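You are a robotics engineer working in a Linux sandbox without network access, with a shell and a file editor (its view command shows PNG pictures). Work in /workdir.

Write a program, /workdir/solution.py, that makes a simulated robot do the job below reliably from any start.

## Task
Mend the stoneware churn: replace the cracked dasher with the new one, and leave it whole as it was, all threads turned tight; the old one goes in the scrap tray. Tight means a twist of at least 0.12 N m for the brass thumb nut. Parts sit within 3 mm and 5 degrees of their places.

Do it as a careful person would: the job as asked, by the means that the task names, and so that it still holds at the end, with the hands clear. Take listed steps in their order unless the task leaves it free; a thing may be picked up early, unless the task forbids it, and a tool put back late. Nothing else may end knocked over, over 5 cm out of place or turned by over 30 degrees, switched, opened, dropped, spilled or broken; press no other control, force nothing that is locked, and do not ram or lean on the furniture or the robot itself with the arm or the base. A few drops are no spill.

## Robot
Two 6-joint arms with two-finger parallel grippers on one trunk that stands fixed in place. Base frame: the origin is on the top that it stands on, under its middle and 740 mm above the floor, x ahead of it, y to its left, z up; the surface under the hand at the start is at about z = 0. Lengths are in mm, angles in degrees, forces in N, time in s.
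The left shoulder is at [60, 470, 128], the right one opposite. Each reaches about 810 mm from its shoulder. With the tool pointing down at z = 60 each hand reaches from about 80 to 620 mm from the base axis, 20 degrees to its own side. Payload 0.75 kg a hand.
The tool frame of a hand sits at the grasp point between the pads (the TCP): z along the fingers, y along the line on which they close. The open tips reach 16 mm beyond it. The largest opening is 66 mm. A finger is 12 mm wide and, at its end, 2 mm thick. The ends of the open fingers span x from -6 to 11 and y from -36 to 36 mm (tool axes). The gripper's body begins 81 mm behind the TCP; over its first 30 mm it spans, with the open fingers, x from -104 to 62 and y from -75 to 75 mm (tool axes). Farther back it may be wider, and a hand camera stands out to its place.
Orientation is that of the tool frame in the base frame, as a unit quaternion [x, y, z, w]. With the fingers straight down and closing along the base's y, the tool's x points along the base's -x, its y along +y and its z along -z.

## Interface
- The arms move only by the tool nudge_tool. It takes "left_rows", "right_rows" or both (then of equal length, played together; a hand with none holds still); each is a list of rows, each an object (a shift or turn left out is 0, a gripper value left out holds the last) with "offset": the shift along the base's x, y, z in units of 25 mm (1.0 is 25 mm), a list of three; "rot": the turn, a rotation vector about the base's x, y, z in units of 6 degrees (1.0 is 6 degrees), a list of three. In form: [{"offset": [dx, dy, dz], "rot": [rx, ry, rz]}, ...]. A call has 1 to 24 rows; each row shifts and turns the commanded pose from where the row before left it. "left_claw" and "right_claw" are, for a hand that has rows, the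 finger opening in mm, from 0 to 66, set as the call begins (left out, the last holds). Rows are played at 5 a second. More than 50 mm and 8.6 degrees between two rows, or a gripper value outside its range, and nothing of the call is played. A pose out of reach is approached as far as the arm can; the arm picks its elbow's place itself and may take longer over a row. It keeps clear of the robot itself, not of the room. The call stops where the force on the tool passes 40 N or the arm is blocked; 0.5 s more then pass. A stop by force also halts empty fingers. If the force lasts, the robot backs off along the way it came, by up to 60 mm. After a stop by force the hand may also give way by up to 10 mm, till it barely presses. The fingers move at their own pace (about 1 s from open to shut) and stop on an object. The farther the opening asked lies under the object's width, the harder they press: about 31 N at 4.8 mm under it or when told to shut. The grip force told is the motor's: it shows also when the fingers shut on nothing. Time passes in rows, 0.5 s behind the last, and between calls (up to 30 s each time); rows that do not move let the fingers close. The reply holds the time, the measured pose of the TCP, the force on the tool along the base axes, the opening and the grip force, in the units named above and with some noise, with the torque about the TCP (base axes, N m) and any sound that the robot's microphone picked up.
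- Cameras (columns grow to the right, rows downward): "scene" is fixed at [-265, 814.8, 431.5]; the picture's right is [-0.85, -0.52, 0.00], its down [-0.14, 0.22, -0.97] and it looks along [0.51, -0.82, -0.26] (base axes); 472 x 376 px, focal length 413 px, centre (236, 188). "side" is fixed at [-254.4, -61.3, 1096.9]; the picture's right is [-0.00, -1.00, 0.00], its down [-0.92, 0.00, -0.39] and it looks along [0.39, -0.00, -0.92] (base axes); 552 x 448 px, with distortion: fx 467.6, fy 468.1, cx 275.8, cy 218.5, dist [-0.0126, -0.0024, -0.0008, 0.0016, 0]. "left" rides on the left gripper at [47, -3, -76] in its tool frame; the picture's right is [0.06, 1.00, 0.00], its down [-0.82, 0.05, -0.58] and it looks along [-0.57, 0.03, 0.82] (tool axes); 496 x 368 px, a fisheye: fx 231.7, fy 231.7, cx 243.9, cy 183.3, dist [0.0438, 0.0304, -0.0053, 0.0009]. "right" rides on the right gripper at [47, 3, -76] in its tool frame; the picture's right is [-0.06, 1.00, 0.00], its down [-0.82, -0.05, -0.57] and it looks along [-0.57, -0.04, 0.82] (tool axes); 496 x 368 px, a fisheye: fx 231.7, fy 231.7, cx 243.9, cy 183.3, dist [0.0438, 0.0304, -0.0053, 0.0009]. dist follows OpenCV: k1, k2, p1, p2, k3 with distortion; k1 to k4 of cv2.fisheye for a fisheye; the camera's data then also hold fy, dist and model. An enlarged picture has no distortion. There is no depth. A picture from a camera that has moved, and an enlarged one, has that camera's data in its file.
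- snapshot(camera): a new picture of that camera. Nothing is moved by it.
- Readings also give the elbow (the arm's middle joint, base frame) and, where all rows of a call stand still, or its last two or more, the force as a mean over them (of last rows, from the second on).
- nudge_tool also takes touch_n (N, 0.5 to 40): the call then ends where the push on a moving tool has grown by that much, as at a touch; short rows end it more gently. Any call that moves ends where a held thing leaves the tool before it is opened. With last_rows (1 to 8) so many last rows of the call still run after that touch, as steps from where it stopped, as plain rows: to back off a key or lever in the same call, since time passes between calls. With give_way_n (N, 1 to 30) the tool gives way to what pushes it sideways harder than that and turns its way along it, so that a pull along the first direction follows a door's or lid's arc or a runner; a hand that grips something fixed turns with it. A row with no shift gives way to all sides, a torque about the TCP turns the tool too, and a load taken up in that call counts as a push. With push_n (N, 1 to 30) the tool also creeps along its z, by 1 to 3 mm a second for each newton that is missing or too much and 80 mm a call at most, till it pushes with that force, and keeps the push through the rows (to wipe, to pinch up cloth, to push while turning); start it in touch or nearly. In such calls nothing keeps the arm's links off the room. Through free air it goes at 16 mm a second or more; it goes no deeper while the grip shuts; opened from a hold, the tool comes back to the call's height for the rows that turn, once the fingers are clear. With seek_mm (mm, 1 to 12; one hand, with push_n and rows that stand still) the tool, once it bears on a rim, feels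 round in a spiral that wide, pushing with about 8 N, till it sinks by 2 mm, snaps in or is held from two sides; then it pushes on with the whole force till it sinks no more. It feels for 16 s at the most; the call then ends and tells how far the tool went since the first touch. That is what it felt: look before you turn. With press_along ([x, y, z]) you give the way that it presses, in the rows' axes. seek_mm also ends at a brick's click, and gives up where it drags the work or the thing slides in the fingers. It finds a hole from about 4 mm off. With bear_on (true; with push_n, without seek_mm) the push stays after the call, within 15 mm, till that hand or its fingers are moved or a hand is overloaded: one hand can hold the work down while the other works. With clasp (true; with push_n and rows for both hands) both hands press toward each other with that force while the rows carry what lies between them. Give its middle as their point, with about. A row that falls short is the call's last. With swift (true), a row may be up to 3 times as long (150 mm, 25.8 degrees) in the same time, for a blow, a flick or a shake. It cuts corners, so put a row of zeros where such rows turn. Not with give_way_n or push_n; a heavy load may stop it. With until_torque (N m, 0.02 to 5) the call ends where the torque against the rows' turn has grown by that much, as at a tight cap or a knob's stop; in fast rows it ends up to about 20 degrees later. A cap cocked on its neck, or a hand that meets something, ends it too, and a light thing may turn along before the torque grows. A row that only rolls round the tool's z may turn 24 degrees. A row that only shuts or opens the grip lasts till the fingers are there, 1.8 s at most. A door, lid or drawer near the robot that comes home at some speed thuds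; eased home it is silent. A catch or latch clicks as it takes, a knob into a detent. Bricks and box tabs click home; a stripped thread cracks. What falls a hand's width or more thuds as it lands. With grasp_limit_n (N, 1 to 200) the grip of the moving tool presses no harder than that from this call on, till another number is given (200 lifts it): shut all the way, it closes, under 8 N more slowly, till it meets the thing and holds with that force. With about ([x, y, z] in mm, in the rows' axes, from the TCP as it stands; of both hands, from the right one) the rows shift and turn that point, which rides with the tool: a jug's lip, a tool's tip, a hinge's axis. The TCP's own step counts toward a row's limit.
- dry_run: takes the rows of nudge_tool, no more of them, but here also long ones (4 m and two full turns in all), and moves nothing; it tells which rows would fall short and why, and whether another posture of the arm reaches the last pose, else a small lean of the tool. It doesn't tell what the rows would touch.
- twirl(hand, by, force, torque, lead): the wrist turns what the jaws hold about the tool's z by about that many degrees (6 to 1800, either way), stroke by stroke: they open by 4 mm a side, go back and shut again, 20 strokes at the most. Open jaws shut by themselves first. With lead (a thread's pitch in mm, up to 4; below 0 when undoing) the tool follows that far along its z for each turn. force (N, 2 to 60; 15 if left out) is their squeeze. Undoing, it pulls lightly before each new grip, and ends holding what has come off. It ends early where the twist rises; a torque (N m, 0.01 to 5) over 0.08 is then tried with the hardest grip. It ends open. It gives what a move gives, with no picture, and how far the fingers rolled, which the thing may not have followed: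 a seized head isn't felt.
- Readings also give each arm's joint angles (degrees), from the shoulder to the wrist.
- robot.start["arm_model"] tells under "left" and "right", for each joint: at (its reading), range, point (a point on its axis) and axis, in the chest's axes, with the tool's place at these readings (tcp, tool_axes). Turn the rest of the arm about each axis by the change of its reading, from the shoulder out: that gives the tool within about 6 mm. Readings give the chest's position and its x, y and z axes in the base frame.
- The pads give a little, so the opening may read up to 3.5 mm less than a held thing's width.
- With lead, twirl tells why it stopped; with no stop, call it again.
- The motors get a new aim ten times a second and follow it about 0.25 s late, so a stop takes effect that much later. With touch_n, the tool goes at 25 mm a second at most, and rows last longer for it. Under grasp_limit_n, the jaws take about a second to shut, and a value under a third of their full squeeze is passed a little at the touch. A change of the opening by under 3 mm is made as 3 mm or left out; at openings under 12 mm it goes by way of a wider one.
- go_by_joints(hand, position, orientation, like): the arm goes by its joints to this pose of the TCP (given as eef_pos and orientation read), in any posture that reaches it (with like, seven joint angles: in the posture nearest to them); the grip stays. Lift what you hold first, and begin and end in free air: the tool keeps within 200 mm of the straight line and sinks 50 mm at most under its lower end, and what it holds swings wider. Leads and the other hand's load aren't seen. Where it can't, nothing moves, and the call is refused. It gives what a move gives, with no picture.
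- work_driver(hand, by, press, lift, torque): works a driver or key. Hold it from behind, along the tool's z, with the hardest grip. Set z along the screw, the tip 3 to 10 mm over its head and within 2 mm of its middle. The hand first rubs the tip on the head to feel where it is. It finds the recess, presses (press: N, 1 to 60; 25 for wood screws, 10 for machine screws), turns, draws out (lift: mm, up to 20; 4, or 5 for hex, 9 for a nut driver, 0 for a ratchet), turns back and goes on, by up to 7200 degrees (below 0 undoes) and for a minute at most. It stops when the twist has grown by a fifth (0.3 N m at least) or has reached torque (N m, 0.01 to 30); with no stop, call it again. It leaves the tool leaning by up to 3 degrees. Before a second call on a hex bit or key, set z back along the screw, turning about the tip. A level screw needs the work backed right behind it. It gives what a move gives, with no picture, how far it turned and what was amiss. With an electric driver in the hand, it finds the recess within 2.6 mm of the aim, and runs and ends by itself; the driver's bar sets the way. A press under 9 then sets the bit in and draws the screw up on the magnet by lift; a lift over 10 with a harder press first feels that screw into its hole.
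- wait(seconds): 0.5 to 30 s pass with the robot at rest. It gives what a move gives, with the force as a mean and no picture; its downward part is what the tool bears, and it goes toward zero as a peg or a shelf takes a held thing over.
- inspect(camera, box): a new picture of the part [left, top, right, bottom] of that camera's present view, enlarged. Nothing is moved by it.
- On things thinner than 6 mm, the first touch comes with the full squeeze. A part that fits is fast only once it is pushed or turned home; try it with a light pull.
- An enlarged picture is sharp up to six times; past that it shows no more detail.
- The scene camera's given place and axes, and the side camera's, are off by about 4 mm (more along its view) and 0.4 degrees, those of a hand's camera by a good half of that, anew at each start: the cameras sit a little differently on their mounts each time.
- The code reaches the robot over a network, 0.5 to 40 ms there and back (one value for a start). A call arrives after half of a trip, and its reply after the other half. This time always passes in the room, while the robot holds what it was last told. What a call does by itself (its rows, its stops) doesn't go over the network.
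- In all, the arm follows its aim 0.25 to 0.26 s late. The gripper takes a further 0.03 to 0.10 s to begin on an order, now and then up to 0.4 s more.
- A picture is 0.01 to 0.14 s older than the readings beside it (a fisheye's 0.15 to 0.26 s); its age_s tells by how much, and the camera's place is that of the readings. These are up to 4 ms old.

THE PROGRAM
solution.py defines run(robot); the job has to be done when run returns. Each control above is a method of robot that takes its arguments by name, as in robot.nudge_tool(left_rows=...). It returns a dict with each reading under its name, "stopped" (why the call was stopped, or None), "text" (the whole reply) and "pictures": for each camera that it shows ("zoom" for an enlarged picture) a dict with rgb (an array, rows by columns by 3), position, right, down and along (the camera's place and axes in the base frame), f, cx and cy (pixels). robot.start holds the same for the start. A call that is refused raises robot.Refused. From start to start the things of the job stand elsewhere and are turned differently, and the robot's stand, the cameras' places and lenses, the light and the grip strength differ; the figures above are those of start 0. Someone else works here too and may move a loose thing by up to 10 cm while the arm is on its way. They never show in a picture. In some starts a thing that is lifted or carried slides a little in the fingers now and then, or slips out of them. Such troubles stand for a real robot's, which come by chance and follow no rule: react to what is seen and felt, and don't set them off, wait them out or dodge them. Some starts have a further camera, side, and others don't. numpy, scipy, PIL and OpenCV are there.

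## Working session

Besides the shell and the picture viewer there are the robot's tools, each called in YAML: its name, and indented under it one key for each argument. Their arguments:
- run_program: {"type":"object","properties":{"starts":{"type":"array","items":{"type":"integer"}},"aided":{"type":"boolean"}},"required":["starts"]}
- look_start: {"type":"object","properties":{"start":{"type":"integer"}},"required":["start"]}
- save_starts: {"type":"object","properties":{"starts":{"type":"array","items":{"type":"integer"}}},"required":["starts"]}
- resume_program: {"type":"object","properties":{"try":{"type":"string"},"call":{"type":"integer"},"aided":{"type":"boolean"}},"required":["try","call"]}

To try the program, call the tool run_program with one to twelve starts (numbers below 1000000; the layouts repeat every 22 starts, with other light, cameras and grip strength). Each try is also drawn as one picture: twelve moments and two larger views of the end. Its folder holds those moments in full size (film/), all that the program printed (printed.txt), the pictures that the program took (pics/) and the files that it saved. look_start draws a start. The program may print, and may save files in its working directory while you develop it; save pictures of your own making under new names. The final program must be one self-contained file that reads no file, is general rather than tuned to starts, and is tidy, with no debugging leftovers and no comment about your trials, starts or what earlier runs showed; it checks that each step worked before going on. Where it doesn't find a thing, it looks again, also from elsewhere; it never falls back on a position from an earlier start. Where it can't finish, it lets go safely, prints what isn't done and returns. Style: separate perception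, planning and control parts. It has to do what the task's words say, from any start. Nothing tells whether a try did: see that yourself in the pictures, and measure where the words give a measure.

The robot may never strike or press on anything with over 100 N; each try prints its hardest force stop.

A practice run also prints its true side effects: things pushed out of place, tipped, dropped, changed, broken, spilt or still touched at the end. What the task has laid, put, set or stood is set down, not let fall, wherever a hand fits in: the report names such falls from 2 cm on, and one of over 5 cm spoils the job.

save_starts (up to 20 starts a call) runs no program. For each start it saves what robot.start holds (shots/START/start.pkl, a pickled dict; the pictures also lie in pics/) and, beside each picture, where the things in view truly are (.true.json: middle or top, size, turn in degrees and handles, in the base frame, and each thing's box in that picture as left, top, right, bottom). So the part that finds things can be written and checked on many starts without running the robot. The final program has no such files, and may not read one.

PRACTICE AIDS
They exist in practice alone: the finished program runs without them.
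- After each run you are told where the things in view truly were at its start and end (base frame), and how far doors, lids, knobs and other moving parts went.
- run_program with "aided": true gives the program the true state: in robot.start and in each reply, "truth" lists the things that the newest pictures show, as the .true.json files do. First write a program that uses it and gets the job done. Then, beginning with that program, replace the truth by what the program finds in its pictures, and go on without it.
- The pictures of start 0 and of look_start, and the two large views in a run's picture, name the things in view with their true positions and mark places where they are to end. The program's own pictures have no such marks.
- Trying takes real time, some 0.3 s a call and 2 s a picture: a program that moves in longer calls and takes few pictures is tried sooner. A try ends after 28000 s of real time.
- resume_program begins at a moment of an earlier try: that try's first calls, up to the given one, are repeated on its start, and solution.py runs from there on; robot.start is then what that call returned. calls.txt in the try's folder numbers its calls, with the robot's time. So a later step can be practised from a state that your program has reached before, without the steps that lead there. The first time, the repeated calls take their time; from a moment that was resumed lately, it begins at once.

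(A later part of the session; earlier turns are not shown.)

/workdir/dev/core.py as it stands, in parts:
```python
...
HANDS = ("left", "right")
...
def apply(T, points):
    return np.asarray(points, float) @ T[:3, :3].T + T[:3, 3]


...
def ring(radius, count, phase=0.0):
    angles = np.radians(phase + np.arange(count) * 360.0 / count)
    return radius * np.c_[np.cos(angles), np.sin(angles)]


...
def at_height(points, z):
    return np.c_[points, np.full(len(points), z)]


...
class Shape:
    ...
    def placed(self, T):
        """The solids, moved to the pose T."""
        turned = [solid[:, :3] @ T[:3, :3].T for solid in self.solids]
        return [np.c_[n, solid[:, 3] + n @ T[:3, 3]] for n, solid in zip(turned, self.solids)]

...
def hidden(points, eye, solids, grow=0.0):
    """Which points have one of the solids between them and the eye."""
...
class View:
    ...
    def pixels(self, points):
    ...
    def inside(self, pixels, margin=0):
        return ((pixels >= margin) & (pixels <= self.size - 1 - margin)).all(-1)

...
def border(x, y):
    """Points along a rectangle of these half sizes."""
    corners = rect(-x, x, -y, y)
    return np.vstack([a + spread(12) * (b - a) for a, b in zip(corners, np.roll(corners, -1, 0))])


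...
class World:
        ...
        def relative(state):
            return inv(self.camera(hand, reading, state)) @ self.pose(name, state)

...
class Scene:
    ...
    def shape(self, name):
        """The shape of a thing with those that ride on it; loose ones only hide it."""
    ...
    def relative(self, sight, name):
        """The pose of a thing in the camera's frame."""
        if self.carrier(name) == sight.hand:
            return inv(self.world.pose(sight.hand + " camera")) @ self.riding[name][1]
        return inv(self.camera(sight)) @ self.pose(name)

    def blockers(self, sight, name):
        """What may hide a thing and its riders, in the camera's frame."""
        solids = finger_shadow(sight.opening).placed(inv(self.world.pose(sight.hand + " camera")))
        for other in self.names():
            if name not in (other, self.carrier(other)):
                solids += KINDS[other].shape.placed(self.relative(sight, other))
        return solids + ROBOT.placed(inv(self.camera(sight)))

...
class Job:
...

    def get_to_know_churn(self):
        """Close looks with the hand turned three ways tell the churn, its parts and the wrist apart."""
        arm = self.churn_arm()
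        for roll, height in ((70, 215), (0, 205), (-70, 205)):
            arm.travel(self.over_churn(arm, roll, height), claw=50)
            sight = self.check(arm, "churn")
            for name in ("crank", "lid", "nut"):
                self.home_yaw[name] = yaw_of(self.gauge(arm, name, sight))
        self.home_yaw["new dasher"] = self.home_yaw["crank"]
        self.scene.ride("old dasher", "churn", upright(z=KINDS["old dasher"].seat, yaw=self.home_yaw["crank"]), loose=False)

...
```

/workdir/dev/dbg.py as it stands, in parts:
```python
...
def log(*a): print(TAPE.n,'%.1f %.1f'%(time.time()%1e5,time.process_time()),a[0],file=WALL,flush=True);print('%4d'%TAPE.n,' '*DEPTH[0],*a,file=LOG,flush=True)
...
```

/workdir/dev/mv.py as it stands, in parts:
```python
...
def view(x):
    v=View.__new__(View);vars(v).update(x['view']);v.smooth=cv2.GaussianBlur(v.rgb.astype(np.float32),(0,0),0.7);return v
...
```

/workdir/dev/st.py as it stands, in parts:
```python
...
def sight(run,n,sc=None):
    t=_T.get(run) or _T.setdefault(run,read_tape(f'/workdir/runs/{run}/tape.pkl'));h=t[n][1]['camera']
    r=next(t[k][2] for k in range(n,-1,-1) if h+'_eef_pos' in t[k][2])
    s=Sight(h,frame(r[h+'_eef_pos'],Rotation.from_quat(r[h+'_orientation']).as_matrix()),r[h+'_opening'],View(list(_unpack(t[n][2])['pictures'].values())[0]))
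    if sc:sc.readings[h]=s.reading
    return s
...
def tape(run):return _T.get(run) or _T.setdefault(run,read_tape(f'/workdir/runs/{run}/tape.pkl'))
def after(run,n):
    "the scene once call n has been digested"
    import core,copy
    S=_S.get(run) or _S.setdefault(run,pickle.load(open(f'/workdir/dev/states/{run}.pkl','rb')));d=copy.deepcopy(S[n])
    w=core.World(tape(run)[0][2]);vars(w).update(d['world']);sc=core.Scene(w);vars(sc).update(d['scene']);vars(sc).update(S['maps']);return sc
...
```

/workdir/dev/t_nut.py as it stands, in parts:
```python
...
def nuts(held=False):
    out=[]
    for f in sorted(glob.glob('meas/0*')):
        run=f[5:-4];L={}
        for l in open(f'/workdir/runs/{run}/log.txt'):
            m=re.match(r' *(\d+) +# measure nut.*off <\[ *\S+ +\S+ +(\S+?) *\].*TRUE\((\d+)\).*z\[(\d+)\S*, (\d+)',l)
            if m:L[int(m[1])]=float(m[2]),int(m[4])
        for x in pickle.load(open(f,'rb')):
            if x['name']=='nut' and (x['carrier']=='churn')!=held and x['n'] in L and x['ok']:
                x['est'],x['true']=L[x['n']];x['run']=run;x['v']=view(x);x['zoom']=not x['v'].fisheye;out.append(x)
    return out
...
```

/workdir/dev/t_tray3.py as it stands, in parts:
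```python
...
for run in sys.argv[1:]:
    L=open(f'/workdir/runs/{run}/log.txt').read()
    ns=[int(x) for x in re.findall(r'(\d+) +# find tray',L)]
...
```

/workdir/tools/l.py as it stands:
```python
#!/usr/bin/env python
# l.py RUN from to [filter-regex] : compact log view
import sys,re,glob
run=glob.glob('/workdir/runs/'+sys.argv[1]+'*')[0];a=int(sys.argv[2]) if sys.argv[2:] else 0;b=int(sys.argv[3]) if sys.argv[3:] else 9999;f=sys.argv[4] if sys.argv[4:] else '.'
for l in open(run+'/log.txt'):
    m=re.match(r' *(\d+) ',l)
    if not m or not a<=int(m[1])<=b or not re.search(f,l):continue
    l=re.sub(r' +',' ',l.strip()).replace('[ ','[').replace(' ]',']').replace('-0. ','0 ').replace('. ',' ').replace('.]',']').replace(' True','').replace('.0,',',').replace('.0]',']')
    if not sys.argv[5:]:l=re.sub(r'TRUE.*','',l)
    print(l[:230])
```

resume_program:
  try: "027_start47"
  call: 84
  aided: true

```text
start 47: the program ran to its end; ended at 202 s after 21 calls; force stops 0; side effects: none; picture: runs/031_start47/film.png
truly, at the start (base frame, mm): stoneware churn middle [216.0, 49.0, 77.0], turned -130.0 degrees; new dasher middle [81.0, -260.0, 56.0], turned 62.0 degrees; wooden churn lid middle [216.0, 49.0, 114.0], turned -130.0 degrees; red churn crank middle [199.0, 28.0, 149.0], turned -130.0 degrees; brass thumb nut middle [216.0, 49.0, 148.0], turned -130.0 degrees; crock scrap top [272.0, -216.0, 4.0], turned -77.0 degrees; scrap tray middle [272.0, -216.0, 18.0], turned -77.0 degrees; leaflet middle [495.0, 211.0, 133.0], turned -99.0 degrees
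truly, at the end (base frame, mm): stoneware churn middle [216.0, 49.0, 77.0], turned -130.0 degrees; new dasher middle [81.0, -260.0, 56.0], turned 62.0 degrees; wooden churn lid middle [216.0, 49.0, 114.0], turned -130.0 degrees; red churn crank middle [198.0, 28.0, 149.0], turned -130.0 degrees; brass thumb nut middle [252.0, 80.0, 124.0], turned 93.0 degrees; cracked dasher middle [216.0, 48.0, 86.0], turned -130.0 degrees; crock scrap top [272.0, -216.0, 4.0], turned -77.0 degrees; scrap tray middle [272.0, -216.0, 18.0], turned -77.0 degrees; leaflet middle [495.0, 211.0, 133.0], turned -99.0 degrees
nut 45.0 0 -> {'centre': [252.0, 80.0, 124.0], 'yaw': 93.0, 'tilt': 0, 'foot_top_z': [118.0, 130.0], 'n': 14}
```

resume_program:
  try: "027_start47"
  call: 84
  aided: true

```text
start 47: the program ran to its end; ended at 203 s after 21 calls; force stops 0; side effects: none; picture: runs/032_start47/film.png
truly, at the start (base frame, mm): stoneware churn middle [216.0, 49.0, 77.0], turned -130.0 degrees; new dasher middle [81.0, -260.0, 56.0], turned 62.0 degrees; wooden churn lid middle [216.0, 49.0, 114.0], turned -130.0 degrees; red churn crank middle [199.0, 28.0, 149.0], turned -130.0 degrees; brass thumb nut middle [216.0, 49.0, 148.0], turned -130.0 degrees; crock scrap top [272.0, -216.0, 4.0], turned -77.0 degrees; scrap tray middle [272.0, -216.0, 18.0], turned -77.0 degrees; leaflet middle [495.0, 211.0, 133.0], turned -99.0 degrees
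truly, at the end (base frame, mm): stoneware churn middle [216.0, 49.0, 77.0], turned -130.0 degrees; new dasher middle [81.0, -260.0, 56.0], turned 62.0 degrees; wooden churn lid middle [216.0, 49.0, 114.0], turned -130.0 degrees; red churn crank middle [198.0, 28.0, 149.0], turned -130.0 degrees; brass thumb nut middle [388.0, 184.0, 14.0], turned 163.0 degrees; cracked dasher middle [216.0, 48.0, 86.0], turned -130.0 degrees; crock scrap top [272.0, -216.0, 4.0], turned -77.0 degrees; leaflet middle [495.0, 211.0, 133.0], turned -99.0 degrees; scrap tray middle [272.0, -216.0, 18.0], turned -77.0 degrees
nut 70.0 0 -> {'centre': [388.0, 184.0, 14.0], 'yaw': 163.0, 'tilt': 129, 'foot_top_z': [-1.0, 29.0], 'n': 14}
```

resume_program:
  try: "027_start47"
  call: 84
  aided: true

```text
start 47: the program ran to its end; ended at 203 s after 21 calls; force stops 0; side effects: none; picture: runs/033_start47/film.png
truly, at the start (base frame, mm): stoneware churn middle [216.0, 49.0, 77.0], turned -130.0 degrees; new dasher middle [81.0, -260.0, 56.0], turned 62.0 degrees; wooden churn lid middle [216.0, 49.0, 114.0], turned -130.0 degrees; red churn crank middle [199.0, 28.0, 149.0], turned -130.0 degrees; brass thumb nut middle [216.0, 49.0, 148.0], turned -130.0 degrees; crock scrap top [272.0, -216.0, 4.0], turned -77.0 degrees; scrap tray middle [272.0, -216.0, 18.0], turned -77.0 degrees; leaflet middle [495.0, 211.0, 133.0], turned -99.0 degrees
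truly, at the end (base frame, mm): stoneware churn middle [216.0, 49.0, 77.0], turned -130.0 degrees; new dasher middle [81.0, -260.0, 56.0], turned 62.0 degrees; wooden churn lid middle [216.0, 49.0, 114.0], turned -130.0 degrees; red churn crank middle [198.0, 28.0, 149.0], turned -130.0 degrees; brass thumb nut middle [292.0, 123.0, 6.0], turned 59.0 degrees; cracked dasher middle [216.0, 48.0, 86.0], turned -130.0 degrees; crock scrap top [272.0, -216.0, 4.0], turned -77.0 degrees; leaflet middle [495.0, 211.0, 133.0], turned -99.0 degrees; scrap tray middle [272.0, -216.0, 18.0], turned -77.0 degrees
nut 110.0 0 -> {'centre': [292.0, 123.0, 6.0], 'yaw': 59.0, 'tilt': 0, 'foot_top_z': [0.0, 12.0], 'n': 14}
```

resume_program:
  try: "027_start47"
  call: 110
  aided: true

```text
start 47: the program ran to its end; ended at 231 s after 21 calls; force stops 0; side effects: none; picture: runs/034_start47/film.png
truly, at the start (base frame, mm): stoneware churn middle [216.0, 49.0, 77.0], turned -130.0 degrees; new dasher middle [81.0, -260.0, 56.0], turned 62.0 degrees; wooden churn lid middle [216.0, 49.0, 114.0], turned -130.0 degrees; red churn crank middle [199.0, 28.0, 149.0], turned -130.0 degrees; brass thumb nut middle [216.0, 49.0, 148.0], turned -130.0 degrees; crock scrap top [272.0, -216.0, 4.0], turned -77.0 degrees; scrap tray middle [272.0, -216.0, 18.0], turned -77.0 degrees; leaflet middle [495.0, 211.0, 133.0], turned -99.0 degrees
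truly, at the end (base frame, mm): stoneware churn middle [216.0, 49.0, 77.0], turned -130.0 degrees; new dasher middle [81.0, -260.0, 56.0], turned 62.0 degrees; wooden churn lid middle [216.0, 49.0, 114.0], turned -130.0 degrees; red churn crank middle [198.0, 27.0, 149.0], turned -129.0 degrees; brass thumb nut middle [355.0, 413.0, 6.0], turned -84.0 degrees; cracked dasher middle [216.0, 49.0, 86.0], turned -129.0 degrees; crock scrap top [272.0, -216.0, 4.0], turned -77.0 degrees; scrap tray middle [272.0, -216.0, 18.0], turned -77.0 degrees
crank 5.0 0 -> {'centre': [198.0, 27.0, 149.0], 'yaw': -129.0, 'tilt': 7, 'foot_top_z': [123.0, 175.0], 'n': 14}
```

resume_program:
  try: "027_start47"
  call: 110
  aided: true

```text
start 47: the program ran to its end; ended at 234 s after 21 calls; force stops 0; side effects: crock crank on the floor; picture: runs/035_start47/film.png
truly, at the start (base frame, mm): stoneware churn middle [216.0, 49.0, 77.0], turned -130.0 degrees; new dasher middle [81.0, -260.0, 56.0], turned 62.0 degrees; wooden churn lid middle [216.0, 49.0, 114.0], turned -130.0 degrees; red churn crank middle [199.0, 28.0, 149.0], turned -130.0 degrees; brass thumb nut middle [216.0, 49.0, 148.0], turned -130.0 degrees; crock scrap top [272.0, -216.0, 4.0], turned -77.0 degrees; scrap tray middle [272.0, -216.0, 18.0], turned -77.0 degrees; leaflet middle [495.0, 211.0, 133.0], turned -99.0 degrees
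truly, at the end (base frame, mm): stoneware churn middle [216.0, 49.0, 77.0], turned -130.0 degrees; new dasher middle [81.0, -260.0, 56.0], turned 62.0 degrees; wooden churn lid middle [216.0, 49.0, 114.0], turned -130.0 degrees; red churn crank middle [-253.0, 231.0, -719.0], turned -49.0 degrees; brass thumb nut middle [355.0, 413.0, 6.0], turned -84.0 degrees; cracked dasher middle [216.0, 49.0, 86.0], turned -130.0 degrees; crock scrap top [272.0, -216.0, 4.0], turned -77.0 degrees; scrap tray middle [272.0, -216.0, 18.0], turned -77.0 degrees
crank 20.0 0 -> {'centre': [-253.0, 231.0, -719.0], 'yaw': -49.0, 'tilt': 0, 'foot_top_z': [-740.0, -698.0], 'n': 14}
```

resume_program:
  try: "027_start47"
  call: 110
  aided: true

```text
start 47: the program ran to its end; ended at 231 s after 21 calls; force stops 0; side effects: none; picture: runs/036_start47/film.png
truly, at the start (base frame, mm): stoneware churn middle [216.0, 49.0, 77.0], turned -130.0 degrees; new dasher middle [81.0, -260.0, 56.0], turned 62.0 degrees; wooden churn lid middle [216.0, 49.0, 114.0], turned -130.0 degrees; red churn crank middle [199.0, 28.0, 149.0], turned -130.0 degrees; brass thumb nut middle [216.0, 49.0, 148.0], turned -130.0 degrees; crock scrap top [272.0, -216.0, 4.0], turned -77.0 degrees; scrap tray middle [272.0, -216.0, 18.0], turned -77.0 degrees; leaflet middle [495.0, 211.0, 133.0], turned -99.0 degrees
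truly, at the end (base frame, mm): stoneware churn middle [216.0, 49.0, 77.0], turned -130.0 degrees; new dasher middle [81.0, -260.0, 56.0], turned 62.0 degrees; wooden churn lid middle [216.0, 49.0, 114.0], turned -130.0 degrees; red churn crank middle [77.0, 111.0, 13.0], turned 78.0 degrees; brass thumb nut middle [355.0, 413.0, 6.0], turned -84.0 degrees; cracked dasher middle [216.0, 49.0, 86.0], turned -130.0 degrees; crock scrap top [272.0, -216.0, 4.0], turned -77.0 degrees; scrap tray middle [272.0, -216.0, 18.0], turned -77.0 degrees
crank 45.0 0 -> {'centre': [77.0, 111.0, 13.0], 'yaw': 78.0, 'tilt': 90, 'foot_top_z': [-10.0, 37.0], 'n': 14}
```

resume_program:
  try: "027_start47"
  call: 110
  aided: true

```text
start 47: the program ran to its end; ended at 231 s after 21 calls; force stops 0; side effects: none; picture: runs/037_start47/film.png
truly, at the start (base frame, mm): stoneware churn middle [216.0, 49.0, 77.0], turned -130.0 degrees; new dasher middle [81.0, -260.0, 56.0], turned 62.0 degrees; wooden churn lid middle [216.0, 49.0, 114.0], turned -130.0 degrees; red churn crank middle [199.0, 28.0, 149.0], turned -130.0 degrees; brass thumb nut middle [216.0, 49.0, 148.0], turned -130.0 degrees; crock scrap top [272.0, -216.0, 4.0], turned -77.0 degrees; scrap tray middle [272.0, -216.0, 18.0], turned -77.0 degrees; leaflet middle [495.0, 211.0, 133.0], turned -99.0 degrees
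truly, at the end (base frame, mm): stoneware churn middle [216.0, 49.0, 77.0], turned -130.0 degrees; new dasher middle [81.0, -260.0, 56.0], turned 62.0 degrees; wooden churn lid middle [216.0, 49.0, 114.0], turned -130.0 degrees; red churn crank middle [60.0, 149.0, 13.0], turned 155.0 degrees; brass thumb nut middle [355.0, 413.0, 6.0], turned -84.0 degrees; cracked dasher middle [216.0, 49.0, 86.0], turned -130.0 degrees; crock scrap top [272.0, -216.0, 4.0], turned -77.0 degrees; scrap tray middle [272.0, -216.0, 18.0], turned -77.0 degrees
crank 70.0 0 -> {'centre': [60.0, 149.0, 13.0], 'yaw': 155.0, 'tilt': 90, 'foot_top_z': [-10.0, 37.0], 'n': 14}
```

resume_program:
  try: "027_start47"
  call: 110
  aided: true

```text
start 47: the program ran to its end; ended at 231 s after 21 calls; force stops 0; side effects: none; picture: runs/038_start47/film.png
truly, at the start (base frame, mm): stoneware churn middle [216.0, 49.0, 77.0], turned -130.0 degrees; new dasher middle [81.0, -260.0, 56.0], turned 62.0 degrees; wooden churn lid middle [216.0, 49.0, 114.0], turned -130.0 degrees; red churn crank middle [199.0, 28.0, 149.0], turned -130.0 degrees; brass thumb nut middle [216.0, 49.0, 148.0], turned -130.0 degrees; crock scrap top [272.0, -216.0, 4.0], turned -77.0 degrees; scrap tray middle [272.0, -216.0, 18.0], turned -77.0 degrees; leaflet middle [495.0, 211.0, 133.0], turned -99.0 degrees
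truly, at the end (base frame, mm): stoneware churn middle [216.0, 49.0, 77.0], turned -130.0 degrees; new dasher middle [81.0, -260.0, 56.0], turned 62.0 degrees; wooden churn lid middle [216.0, 49.0, 114.0], turned -130.0 degrees; red churn crank middle [168.0, 196.0, 21.0], turned -116.0 degrees; brass thumb nut middle [355.0, 413.0, 6.0], turned -84.0 degrees; cracked dasher middle [216.0, 49.0, 86.0], turned -130.0 degrees; crock scrap top [272.0, -216.0, 4.0], turned -77.0 degrees; scrap tray middle [272.0, -216.0, 18.0], turned -77.0 degrees
crank 110.0 0 -> {'centre': [168.0, 196.0, 21.0], 'yaw': -116.0, 'tilt': 0, 'foot_top_z': [0.0, 42.0], 'n': 14}
```

```bash
cd /workdir/dev; printf 'look 135 6 0\nlook 135 20 0\nlook 135 50 0\nlook 135 100 0\nlook 167 6 0\nlook 167 25 0\nlook 167 70 0\nlook 167 130 0\nlook 187 10 0\nlook 187 100 0\n' > drop_queue.txt; grep -h "X let go" ../runs/0[23]*_start47/log.txt | tr -s ' ' | cut -c1-120
```

```text
 2 X let go at <[221. 47.4 176.6]|-132 t0.2> from churn [ 3.5 0.8 176.6]
 2 X let go at <[228.3 53.6 176.2]|-135 t0.2> from churn [ 10.8 7. 176.2]
 2 X let go at <[239.4 62.5 175.7]|-140 t0.0> from churn [ 21.9 16. 175.7]
 2 X let go at <[253.6 74.9 176.1]|-148 t0.2> from churn [ 36.1 28.4 176.1]
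 2 X let go at <[270.6 92.9 176. ]|-158 t0.3> from churn [ 53.1 46.4 176. ]
 2 X let go at <[297. 123.9 175.9]|-174 t0.3> from churn [ 79.5 77.4 175.9]
 2 X let go at <[213.8 49.4 174.9]|-130 t5.9> from churn [ -3.7 2.4 174.9]
 2 X let go at <[202.7 59. 174.6]|-128 t5.3> from churn [-14.7 12. 174.6]
 2 X let go at <[182.4 75.7 176.3]|-124 t4.6> from churn [-35. 28.8 176.3]
 2 X let go at <[166.3 91.9 177.9]|-121 t4.0> from churn [-51.2 45. 177.9]
 2 X let go at <[137.1 123. 177. ]|-116 t2.9> from churn [-80.3 76.1 177. ]
```

resume_program:
  try: "027_start47"
  call: 135
  aided: true

```text
start 47: the program ran to its end; ended at 255 s after 21 calls; force stops 0; side effects: none; picture: runs/039_start47/film.png
truly, at the start (base frame, mm): stoneware churn middle [216.0, 49.0, 77.0], turned -130.0 degrees; new dasher middle [81.0, -260.0, 56.0], turned 62.0 degrees; wooden churn lid middle [216.0, 49.0, 114.0], turned -130.0 degrees; red churn crank middle [199.0, 28.0, 149.0], turned -130.0 degrees; brass thumb nut middle [216.0, 49.0, 148.0], turned -130.0 degrees; crock scrap top [272.0, -216.0, 4.0], turned -77.0 degrees; scrap tray middle [272.0, -216.0, 18.0], turned -77.0 degrees; leaflet middle [495.0, 211.0, 133.0], turned -99.0 degrees
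truly, at the end (base frame, mm): stoneware churn middle [216.0, 49.0, 77.0], turned -130.0 degrees; new dasher middle [81.0, -260.0, 56.0], turned 62.0 degrees; wooden churn lid middle [230.0, 71.0, 152.0], turned -128.0 degrees; red churn crank middle [72.0, 184.0, 21.0], turned -99.0 degrees; brass thumb nut middle [355.0, 413.0, 6.0], turned -84.0 degrees; cracked dasher middle [216.0, 49.0, 86.0], turned -129.0 degrees; crock scrap top [272.0, -216.0, 4.0], turned -77.0 degrees; scrap tray middle [272.0, -216.0, 18.0], turned -77.0 degrees; leaflet middle [495.0, 211.0, 133.0], turned -99.0 degrees
lid 6.0 0 -> {'centre': [230.0, 71.0, 152.0], 'yaw': -128.0, 'tilt': 38, 'foot_top_z': [92.0, 211.0], 'n': 14}
```

resume_program:
  try: "027_start47"
  call: 135
  aided: true

```text
start 47: the program ran to its end; ended at 256 s after 22 calls; force stops 0; side effects: none; picture: runs/040_start47/film.png
truly, at the start (base frame, mm): stoneware churn middle [216.0, 49.0, 77.0], turned -130.0 degrees; new dasher middle [81.0, -260.0, 56.0], turned 62.0 degrees; wooden churn lid middle [216.0, 49.0, 114.0], turned -130.0 degrees; red churn crank middle [199.0, 28.0, 149.0], turned -130.0 degrees; brass thumb nut middle [216.0, 49.0, 148.0], turned -130.0 degrees; crock scrap top [272.0, -216.0, 4.0], turned -77.0 degrees; scrap tray middle [272.0, -216.0, 18.0], turned -77.0 degrees; leaflet middle [495.0, 211.0, 133.0], turned -99.0 degrees
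truly, at the end (base frame, mm): stoneware churn middle [216.0, 49.0, 77.0], turned -130.0 degrees; new dasher middle [81.0, -260.0, 56.0], turned 62.0 degrees; wooden churn lid middle [281.0, 162.0, 25.0], turned -133.0 degrees; red churn crank middle [72.0, 184.0, 21.0], turned -99.0 degrees; brass thumb nut middle [355.0, 413.0, 6.0], turned -84.0 degrees; cracked dasher middle [216.0, 49.0, 86.0], turned -129.0 degrees; crock scrap top [272.0, -216.0, 4.0], turned -77.0 degrees; leaflet middle [495.0, 211.0, 133.0], turned -99.0 degrees; scrap tray middle [272.0, -216.0, 18.0], turned -77.0 degrees
lid 20.0 0 -> {'centre': [281.0, 162.0, 25.0], 'yaw': -133.0, 'tilt': 11, 'foot_top_z': [-2.0, 52.0], 'n': 15}
```

resume_program:
  try: "027_start47"
  call: 135
  aided: true

```text
start 47: the program ran to its end; ended at 256 s after 21 calls; force stops 0; side effects: none; picture: runs/041_start47/film.png
truly, at the start (base frame, mm): stoneware churn middle [216.0, 49.0, 77.0], turned -130.0 degrees; new dasher middle [81.0, -260.0, 56.0], turned 62.0 degrees; wooden churn lid middle [216.0, 49.0, 114.0], turned -130.0 degrees; red churn crank middle [199.0, 28.0, 149.0], turned -130.0 degrees; brass thumb nut middle [216.0, 49.0, 148.0], turned -130.0 degrees; crock scrap top [272.0, -216.0, 4.0], turned -77.0 degrees; scrap tray middle [272.0, -216.0, 18.0], turned -77.0 degrees; leaflet middle [495.0, 211.0, 133.0], turned -99.0 degrees
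truly, at the end (base frame, mm): stoneware churn middle [216.0, 49.0, 77.0], turned -130.0 degrees; new dasher middle [81.0, -260.0, 56.0], turned 62.0 degrees; wooden churn lid middle [323.0, 148.0, 16.0], turned -37.0 degrees; red churn crank middle [72.0, 184.0, 21.0], turned -99.0 degrees; brass thumb nut middle [355.0, 413.0, 6.0], turned -84.0 degrees; cracked dasher middle [216.0, 49.0, 86.0], turned -129.0 degrees; crock scrap top [272.0, -216.0, 4.0], turned -77.0 degrees; leaflet middle [498.0, 211.0, 133.0], turned -99.0 degrees; scrap tray middle [272.0, -216.0, 18.0], turned -77.0 degrees
lid 50.0 0 -> {'centre': [323.0, 148.0, 16.0], 'yaw': -37.0, 'tilt': 174, 'foot_top_z': [-5.0, 38.0], 'n': 14}
```

resume_program:
  try: "027_start47"
  call: 135
  aided: true

```text
start 47: the program ran to its end; ended at 257 s after 21 calls; force stops 0; side effects: none; picture: runs/042_start47/film.png
truly, at the start (base frame, mm): stoneware churn middle [216.0, 49.0, 77.0], turned -130.0 degrees; new dasher middle [81.0, -260.0, 56.0], turned 62.0 degrees; wooden churn lid middle [216.0, 49.0, 114.0], turned -130.0 degrees; red churn crank middle [199.0, 28.0, 149.0], turned -130.0 degrees; brass thumb nut middle [216.0, 49.0, 148.0], turned -130.0 degrees; crock scrap top [272.0, -216.0, 4.0], turned -77.0 degrees; scrap tray middle [272.0, -216.0, 18.0], turned -77.0 degrees; leaflet middle [495.0, 211.0, 133.0], turned -99.0 degrees
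truly, at the end (base frame, mm): stoneware churn middle [216.0, 49.0, 77.0], turned -130.0 degrees; new dasher middle [81.0, -260.0, 56.0], turned 62.0 degrees; wooden churn lid middle [262.0, 132.0, 64.0], turned -101.0 degrees; red churn crank middle [72.0, 184.0, 21.0], turned -99.0 degrees; brass thumb nut middle [355.0, 413.0, 6.0], turned -84.0 degrees; cracked dasher middle [216.0, 49.0, 86.0], turned -129.0 degrees; crock scrap top [272.0, -216.0, 4.0], turned -77.0 degrees; scrap tray middle [272.0, -216.0, 18.0], turned -77.0 degrees; leaflet middle [495.0, 211.0, 133.0], turned -99.0 degrees
lid 100.0 0 -> {'centre': [262.0, 132.0, 64.0], 'yaw': -101.0, 'tilt': 69, 'foot_top_z': [-10.0, 138.0], 'n': 14}
```

resume_program:
  try: "027_start47"
  call: 167
  aided: true

```text
start 47: the program ran to its end; ended at 277 s after 6 calls; force stops 0; side effects: crock dasher old was dropped, not set down; picture: runs/043_start47/film.png
truly, at the start (base frame, mm): stoneware churn middle [216.0, 49.0, 77.0], turned -130.0 degrees; new dasher middle [81.0, -260.0, 56.0], turned 62.0 degrees; wooden churn lid middle [216.0, 49.0, 114.0], turned -130.0 degrees; red churn crank middle [199.0, 28.0, 149.0], turned -130.0 degrees; brass thumb nut middle [216.0, 49.0, 148.0], turned -130.0 degrees; crock scrap top [272.0, -216.0, 4.0], turned -77.0 degrees; scrap tray middle [272.0, -216.0, 18.0], turned -77.0 degrees; leaflet middle [495.0, 211.0, 133.0], turned -99.0 degrees
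truly, at the end (base frame, mm): stoneware churn middle [216.0, 49.0, 77.0], turned -130.0 degrees; new dasher middle [78.0, -265.0, 56.0], turned 64.0 degrees; wooden churn lid middle [275.0, 292.0, 14.0], turned -84.0 degrees; red churn crank middle [72.0, 184.0, 21.0], turned -99.0 degrees; brass thumb nut middle [355.0, 413.0, 6.0], turned -84.0 degrees; cracked dasher middle [81.0, -143.0, 37.0], turned -159.0 degrees; crock scrap top [272.0, -216.0, 4.0], turned -77.0 degrees; scrap tray middle [272.0, -216.0, 18.0], turned -77.0 degrees; leaflet middle [495.0, 211.0, 133.0], turned -99.0 degrees
<run_path>.Trouble: the hand was stopped on its way
```

resume_program:
  try: "027_start47"
  call: 167
  aided: true

```text
start 47: the program ran to its end; ended at 277 s after 6 calls; force stops 0; side effects: crock dasher old was dropped, not set down; picture: runs/044_start47/film.png
truly, at the start (base frame, mm): stoneware churn middle [216.0, 49.0, 77.0], turned -130.0 degrees; new dasher middle [81.0, -260.0, 56.0], turned 62.0 degrees; wooden churn lid middle [216.0, 49.0, 114.0], turned -130.0 degrees; red churn crank middle [199.0, 28.0, 149.0], turned -130.0 degrees; brass thumb nut middle [216.0, 49.0, 148.0], turned -130.0 degrees; crock scrap top [272.0, -216.0, 4.0], turned -77.0 degrees; scrap tray middle [272.0, -216.0, 18.0], turned -77.0 degrees; leaflet middle [495.0, 211.0, 133.0], turned -99.0 degrees
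truly, at the end (base frame, mm): stoneware churn middle [216.0, 49.0, 77.0], turned -130.0 degrees; new dasher middle [81.0, -260.0, 56.0], turned 62.0 degrees; wooden churn lid middle [275.0, 292.0, 14.0], turned -84.0 degrees; red churn crank middle [72.0, 184.0, 21.0], turned -99.0 degrees; brass thumb nut middle [355.0, 413.0, 6.0], turned -84.0 degrees; cracked dasher middle [191.0, -97.0, 36.0], turned 137.0 degrees; crock scrap top [272.0, -216.0, 4.0], turned -77.0 degrees; scrap tray middle [272.0, -216.0, 18.0], turned -77.0 degrees; leaflet middle [495.0, 211.0, 133.0], turned -99.0 degrees
<run_path>.Trouble: the hand was stopped on its way
```

resume_program:
  try: "027_start47"
  call: 167
  aided: true

```text
start 47: the program ran to its end; ended at 278 s after 6 calls; force stops 0; side effects: crock dasher old was dropped, not set down; picture: runs/045_start47/film.png
truly, at the start (base frame, mm): stoneware churn middle [216.0, 49.0, 77.0], turned -130.0 degrees; new dasher middle [81.0, -260.0, 56.0], turned 62.0 degrees; wooden churn lid middle [216.0, 49.0, 114.0], turned -130.0 degrees; red churn crank middle [199.0, 28.0, 149.0], turned -130.0 degrees; brass thumb nut middle [216.0, 49.0, 148.0], turned -130.0 degrees; crock scrap top [272.0, -216.0, 4.0], turned -77.0 degrees; scrap tray middle [272.0, -216.0, 18.0], turned -77.0 degrees; leaflet middle [495.0, 211.0, 133.0], turned -99.0 degrees
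truly, at the end (base frame, mm): stoneware churn middle [216.0, 49.0, 77.0], turned -130.0 degrees; new dasher middle [81.0, -260.0, 56.0], turned 62.0 degrees; wooden churn lid middle [275.0, 292.0, 14.0], turned -84.0 degrees; red churn crank middle [72.0, 184.0, 21.0], turned -99.0 degrees; brass thumb nut middle [355.0, 413.0, 6.0], turned -84.0 degrees; cracked dasher middle [134.0, -154.0, 35.0], turned 101.0 degrees; crock scrap top [273.0, -218.0, 4.0], turned -76.0 degrees; scrap tray middle [273.0, -218.0, 18.0], turned -76.0 degrees; leaflet middle [495.0, 211.0, 133.0], turned -99.0 degrees
<run_path>.Trouble: the hand was stopped on its way
```

resume_program:
  try: "027_start47"
  call: 167
  aided: true

```text
start 47: the program ran to its end; ended at 279 s after 6 calls; force stops 0; side effects: crock dasher old was dropped, not set down; picture: runs/046_start47/film.png
truly, at the start (base frame, mm): stoneware churn middle [216.0, 49.0, 77.0], turned -130.0 degrees; new dasher middle [81.0, -260.0, 56.0], turned 62.0 degrees; wooden churn lid middle [216.0, 49.0, 114.0], turned -130.0 degrees; red churn crank middle [199.0, 28.0, 149.0], turned -130.0 degrees; brass thumb nut middle [216.0, 49.0, 148.0], turned -130.0 degrees; crock scrap top [272.0, -216.0, 4.0], turned -77.0 degrees; scrap tray middle [272.0, -216.0, 18.0], turned -77.0 degrees; leaflet middle [495.0, 211.0, 133.0], turned -99.0 degrees
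truly, at the end (base frame, mm): stoneware churn middle [216.0, 49.0, 77.0], turned -130.0 degrees; new dasher middle [81.0, -260.0, 56.0], turned 62.0 degrees; wooden churn lid middle [275.0, 292.0, 14.0], turned -84.0 degrees; red churn crank middle [72.0, 184.0, 21.0], turned -99.0 degrees; brass thumb nut middle [355.0, 413.0, 6.0], turned -84.0 degrees; cracked dasher middle [102.0, -98.0, 56.0], turned -145.0 degrees; crock scrap top [272.0, -216.0, 4.0], turned -77.0 degrees; scrap tray middle [272.0, -216.0, 18.0], turned -77.0 degrees; leaflet middle [495.0, 211.0, 133.0], turned -99.0 degrees
<run_path>.Trouble: the hand was stopped on its way
```

```bash
cd /workdir/dev; cat > t_m.py <<'E'
import sys,glob
from st import *
def pics(run):
    t=tape(run);return [k for k in range(len(t)) if t[k][0] in('snapshot','inspect') and t[k][1]['camera'] in HANDS]
if __name__=='__main__':
    rows=[]
    for r in sys.argv[1].split(','):
        run=glob.glob(f'/workdir/runs/{r}*')[0].split('/')[-1];P=pics(run)
        rows.append([sight(run,P[int(i)]).view.rgb for i in sys.argv[2].split(',')])
    ims=[i for r in rows for i in r];w=int(sys.argv[3]) if sys.argv[3:] else 3
    ims+=[0*ims[0]]*(-len(ims)%w)
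    cv2.imwrite('/workdir/view/a.png',np.vstack([np.hstack(ims[k:k+w]) for k in range(0,len(ims),w)])[:,:,::-1])
E
export OMP_NUM_THREADS=1; python t_m.py 028,029,030,031,032,033 0; python ../tools/l.py 043 0 10 | cut -c1-200
```

```text
0 X look old dasher 6.0 0
0 > bring old dasher tray
0 > set_down right old dasher <[273.7 -220.7 4]|103 t0.0> tray
0 > regard right tray <[274.1 -220.4 221.5]|-130 t20.4>
2  r dropping <[215.8 43.2 259.4]|-107 t20.2> F [5 15 4] Tz 0.03 op 19.6
2 X let go at <[216.6 42.1 171.9]|-129 t0.8> from churn [-1.5 -4.6 171.9]
3  r dropping <[208.8 34.5 263.7]|-108 t20.3> F [5 20 9] Tz 0.03 op 31.8
4  r dropping <[208.6 34.4 263.9]|-108 t20.8> F [5 17 8] Tz 0.00 op 0.0
4 ! regard Trouble('the hand was stopped on its way')
4 ! set_down Trouble('the hand was stopped on its way')
4 ! bring Trouble('the hand was stopped on its way')
4 > withdraw right
5  r relax <[208.4 35 263.1]|-108 t20.8> F [3 11 7] Tz 0.05 op 15.9
5 > over_churn right 0 260
5 < over_churn <[218 46.5 260]|-107 t0.0>
6  r travel <[214.7 41.7 260.5]|-108 t7.7> F [-2 -4 -1] Tz -0.07 op 65.9
6 Traceback (most recent call last):
```

View /workdir/view/a.png

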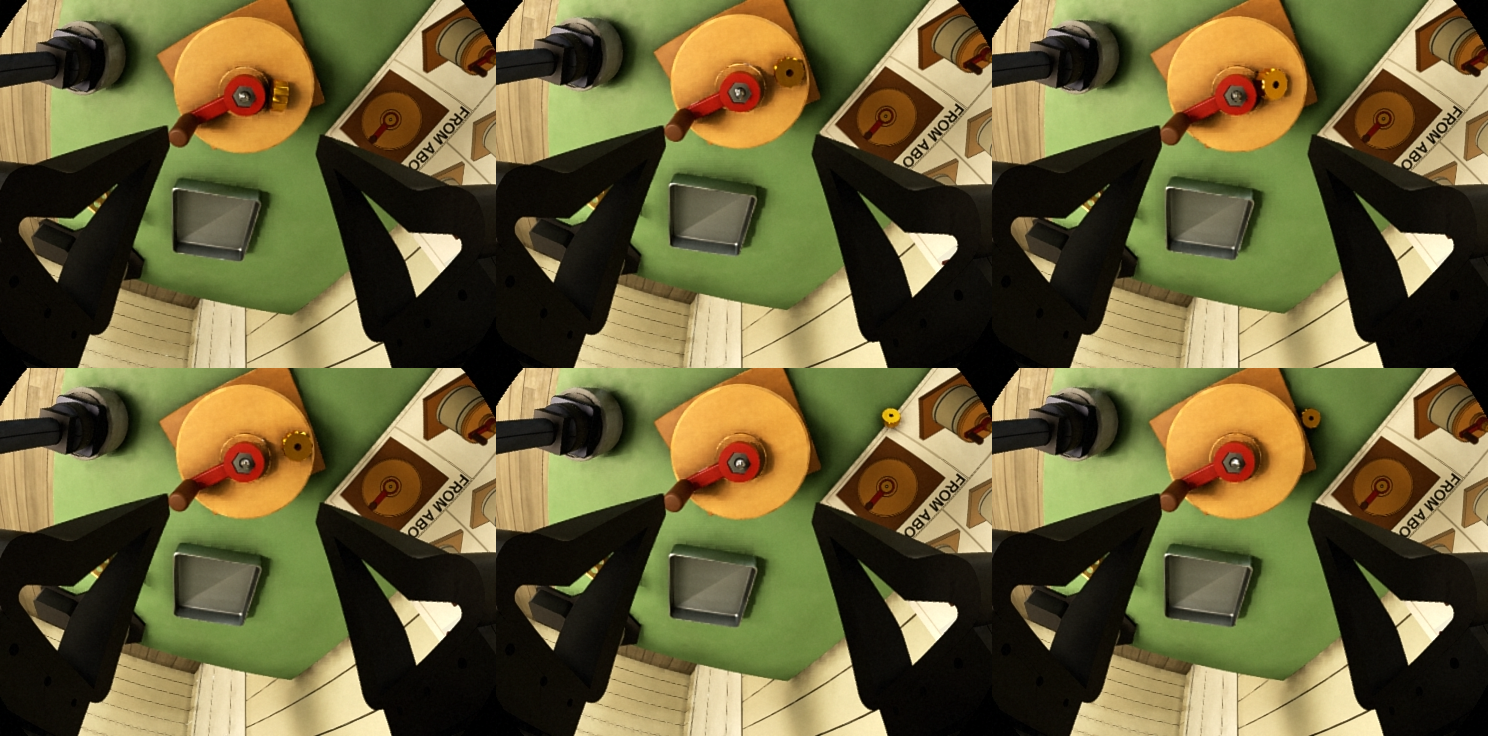

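```bash
cd /workdir/dev; export OMP_NUM_THREADS=1; python t_m.py 034,036,037,039,040,041,042 3 3; cat > t_col.py <<'E'
from st import *
from t_m import pics
import glob
# colours of nut, lid, board in the first close churn picture of many runs
for run in sorted(glob.glob('/workdir/dev/states/*.pkl')):
    run=run.split('/')[-1][:-4]
    try:
        L=[l.split() for l in open(f'/workdir/runs/{run}/log.txt') if '# measure nut' in l or 'get_to_know' in l]
        n=int(next(l[0] for l in L if 'measure' in l));sc=after(run,n);s=sight(run,n,sc)
    except Exception as e:print(run,repr(e));continue
    hsv=cv2.cvtColor(np.float32(s.view.smooth*sc.balance[s.hand]/255),cv2.COLOR_RGB2HSV)
    out=[]
    for name,P in(('nut',at_height(ring(8,24),12)),('lid',at_height(ring(50,24),18)),('churn',at_height(border(84,74),15))):
        Q=apply(sc.relative(s,name),P);bl=sc.blockers(s,'churn')+(sc.shape('churn').placed(sc.relative(s,'churn')) if name=='churn' else [])
        Q=Q[~hidden(Q,np.zeros(3),bl,-.5)];uv=s.view.pixels(Q);uv=np.round(uv[s.view.inside(uv)]).astype(int)
        out.append(np.median(hsv[uv[:,1],uv[:,0]],0)*[1,100,100] if len(uv) else 0)
    print(run,*[np.round(o) for o in out])
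E
python t_col.py
```

```text
021_start15 [38. 98. 37.] [45. 59. 92.] [35. 72. 72.]
021_start5 [35. 99. 40.] [39. 64. 88.] [33. 66. 83.]
022_start31 [35. 99. 45.] [38. 63. 99.] [33. 63. 97.]
022_start37 [33. 98. 27.] [36. 66. 82.] [30. 77. 59.]
023_start23 [35. 99. 36.] [38. 63. 85.] [32. 66. 77.]
023_start26 [43. 98. 72.] [39. 59. 85.] [33. 72. 67.]
024_start24 [37. 98. 52.] [ 49.  57. 102.] [33. 66. 96.]
024_start27 [35. 99. 33.] [40. 65. 78.] [35. 67. 71.]
025_start42 [32. 99. 26.] [32. 69. 70.] [28. 71. 56.]
025_start49 [37. 99. 43.] [43. 62. 88.] [37. 64. 79.]
026_start32 [33. 99. 28.] [35. 67. 72.] [30. 69. 64.]
026_start33 [33. 98. 28.] [36. 68. 74.] [30. 71. 64.]
026_start35 [35. 98. 35.] [39. 64. 82.] [33. 69. 71.]
026_start45 [35. 98. 31.] [39. 64. 73.] [32. 68. 68.]
027_start47 [33. 98. 31.] [37. 67. 76.] [31. 75. 63.]
```

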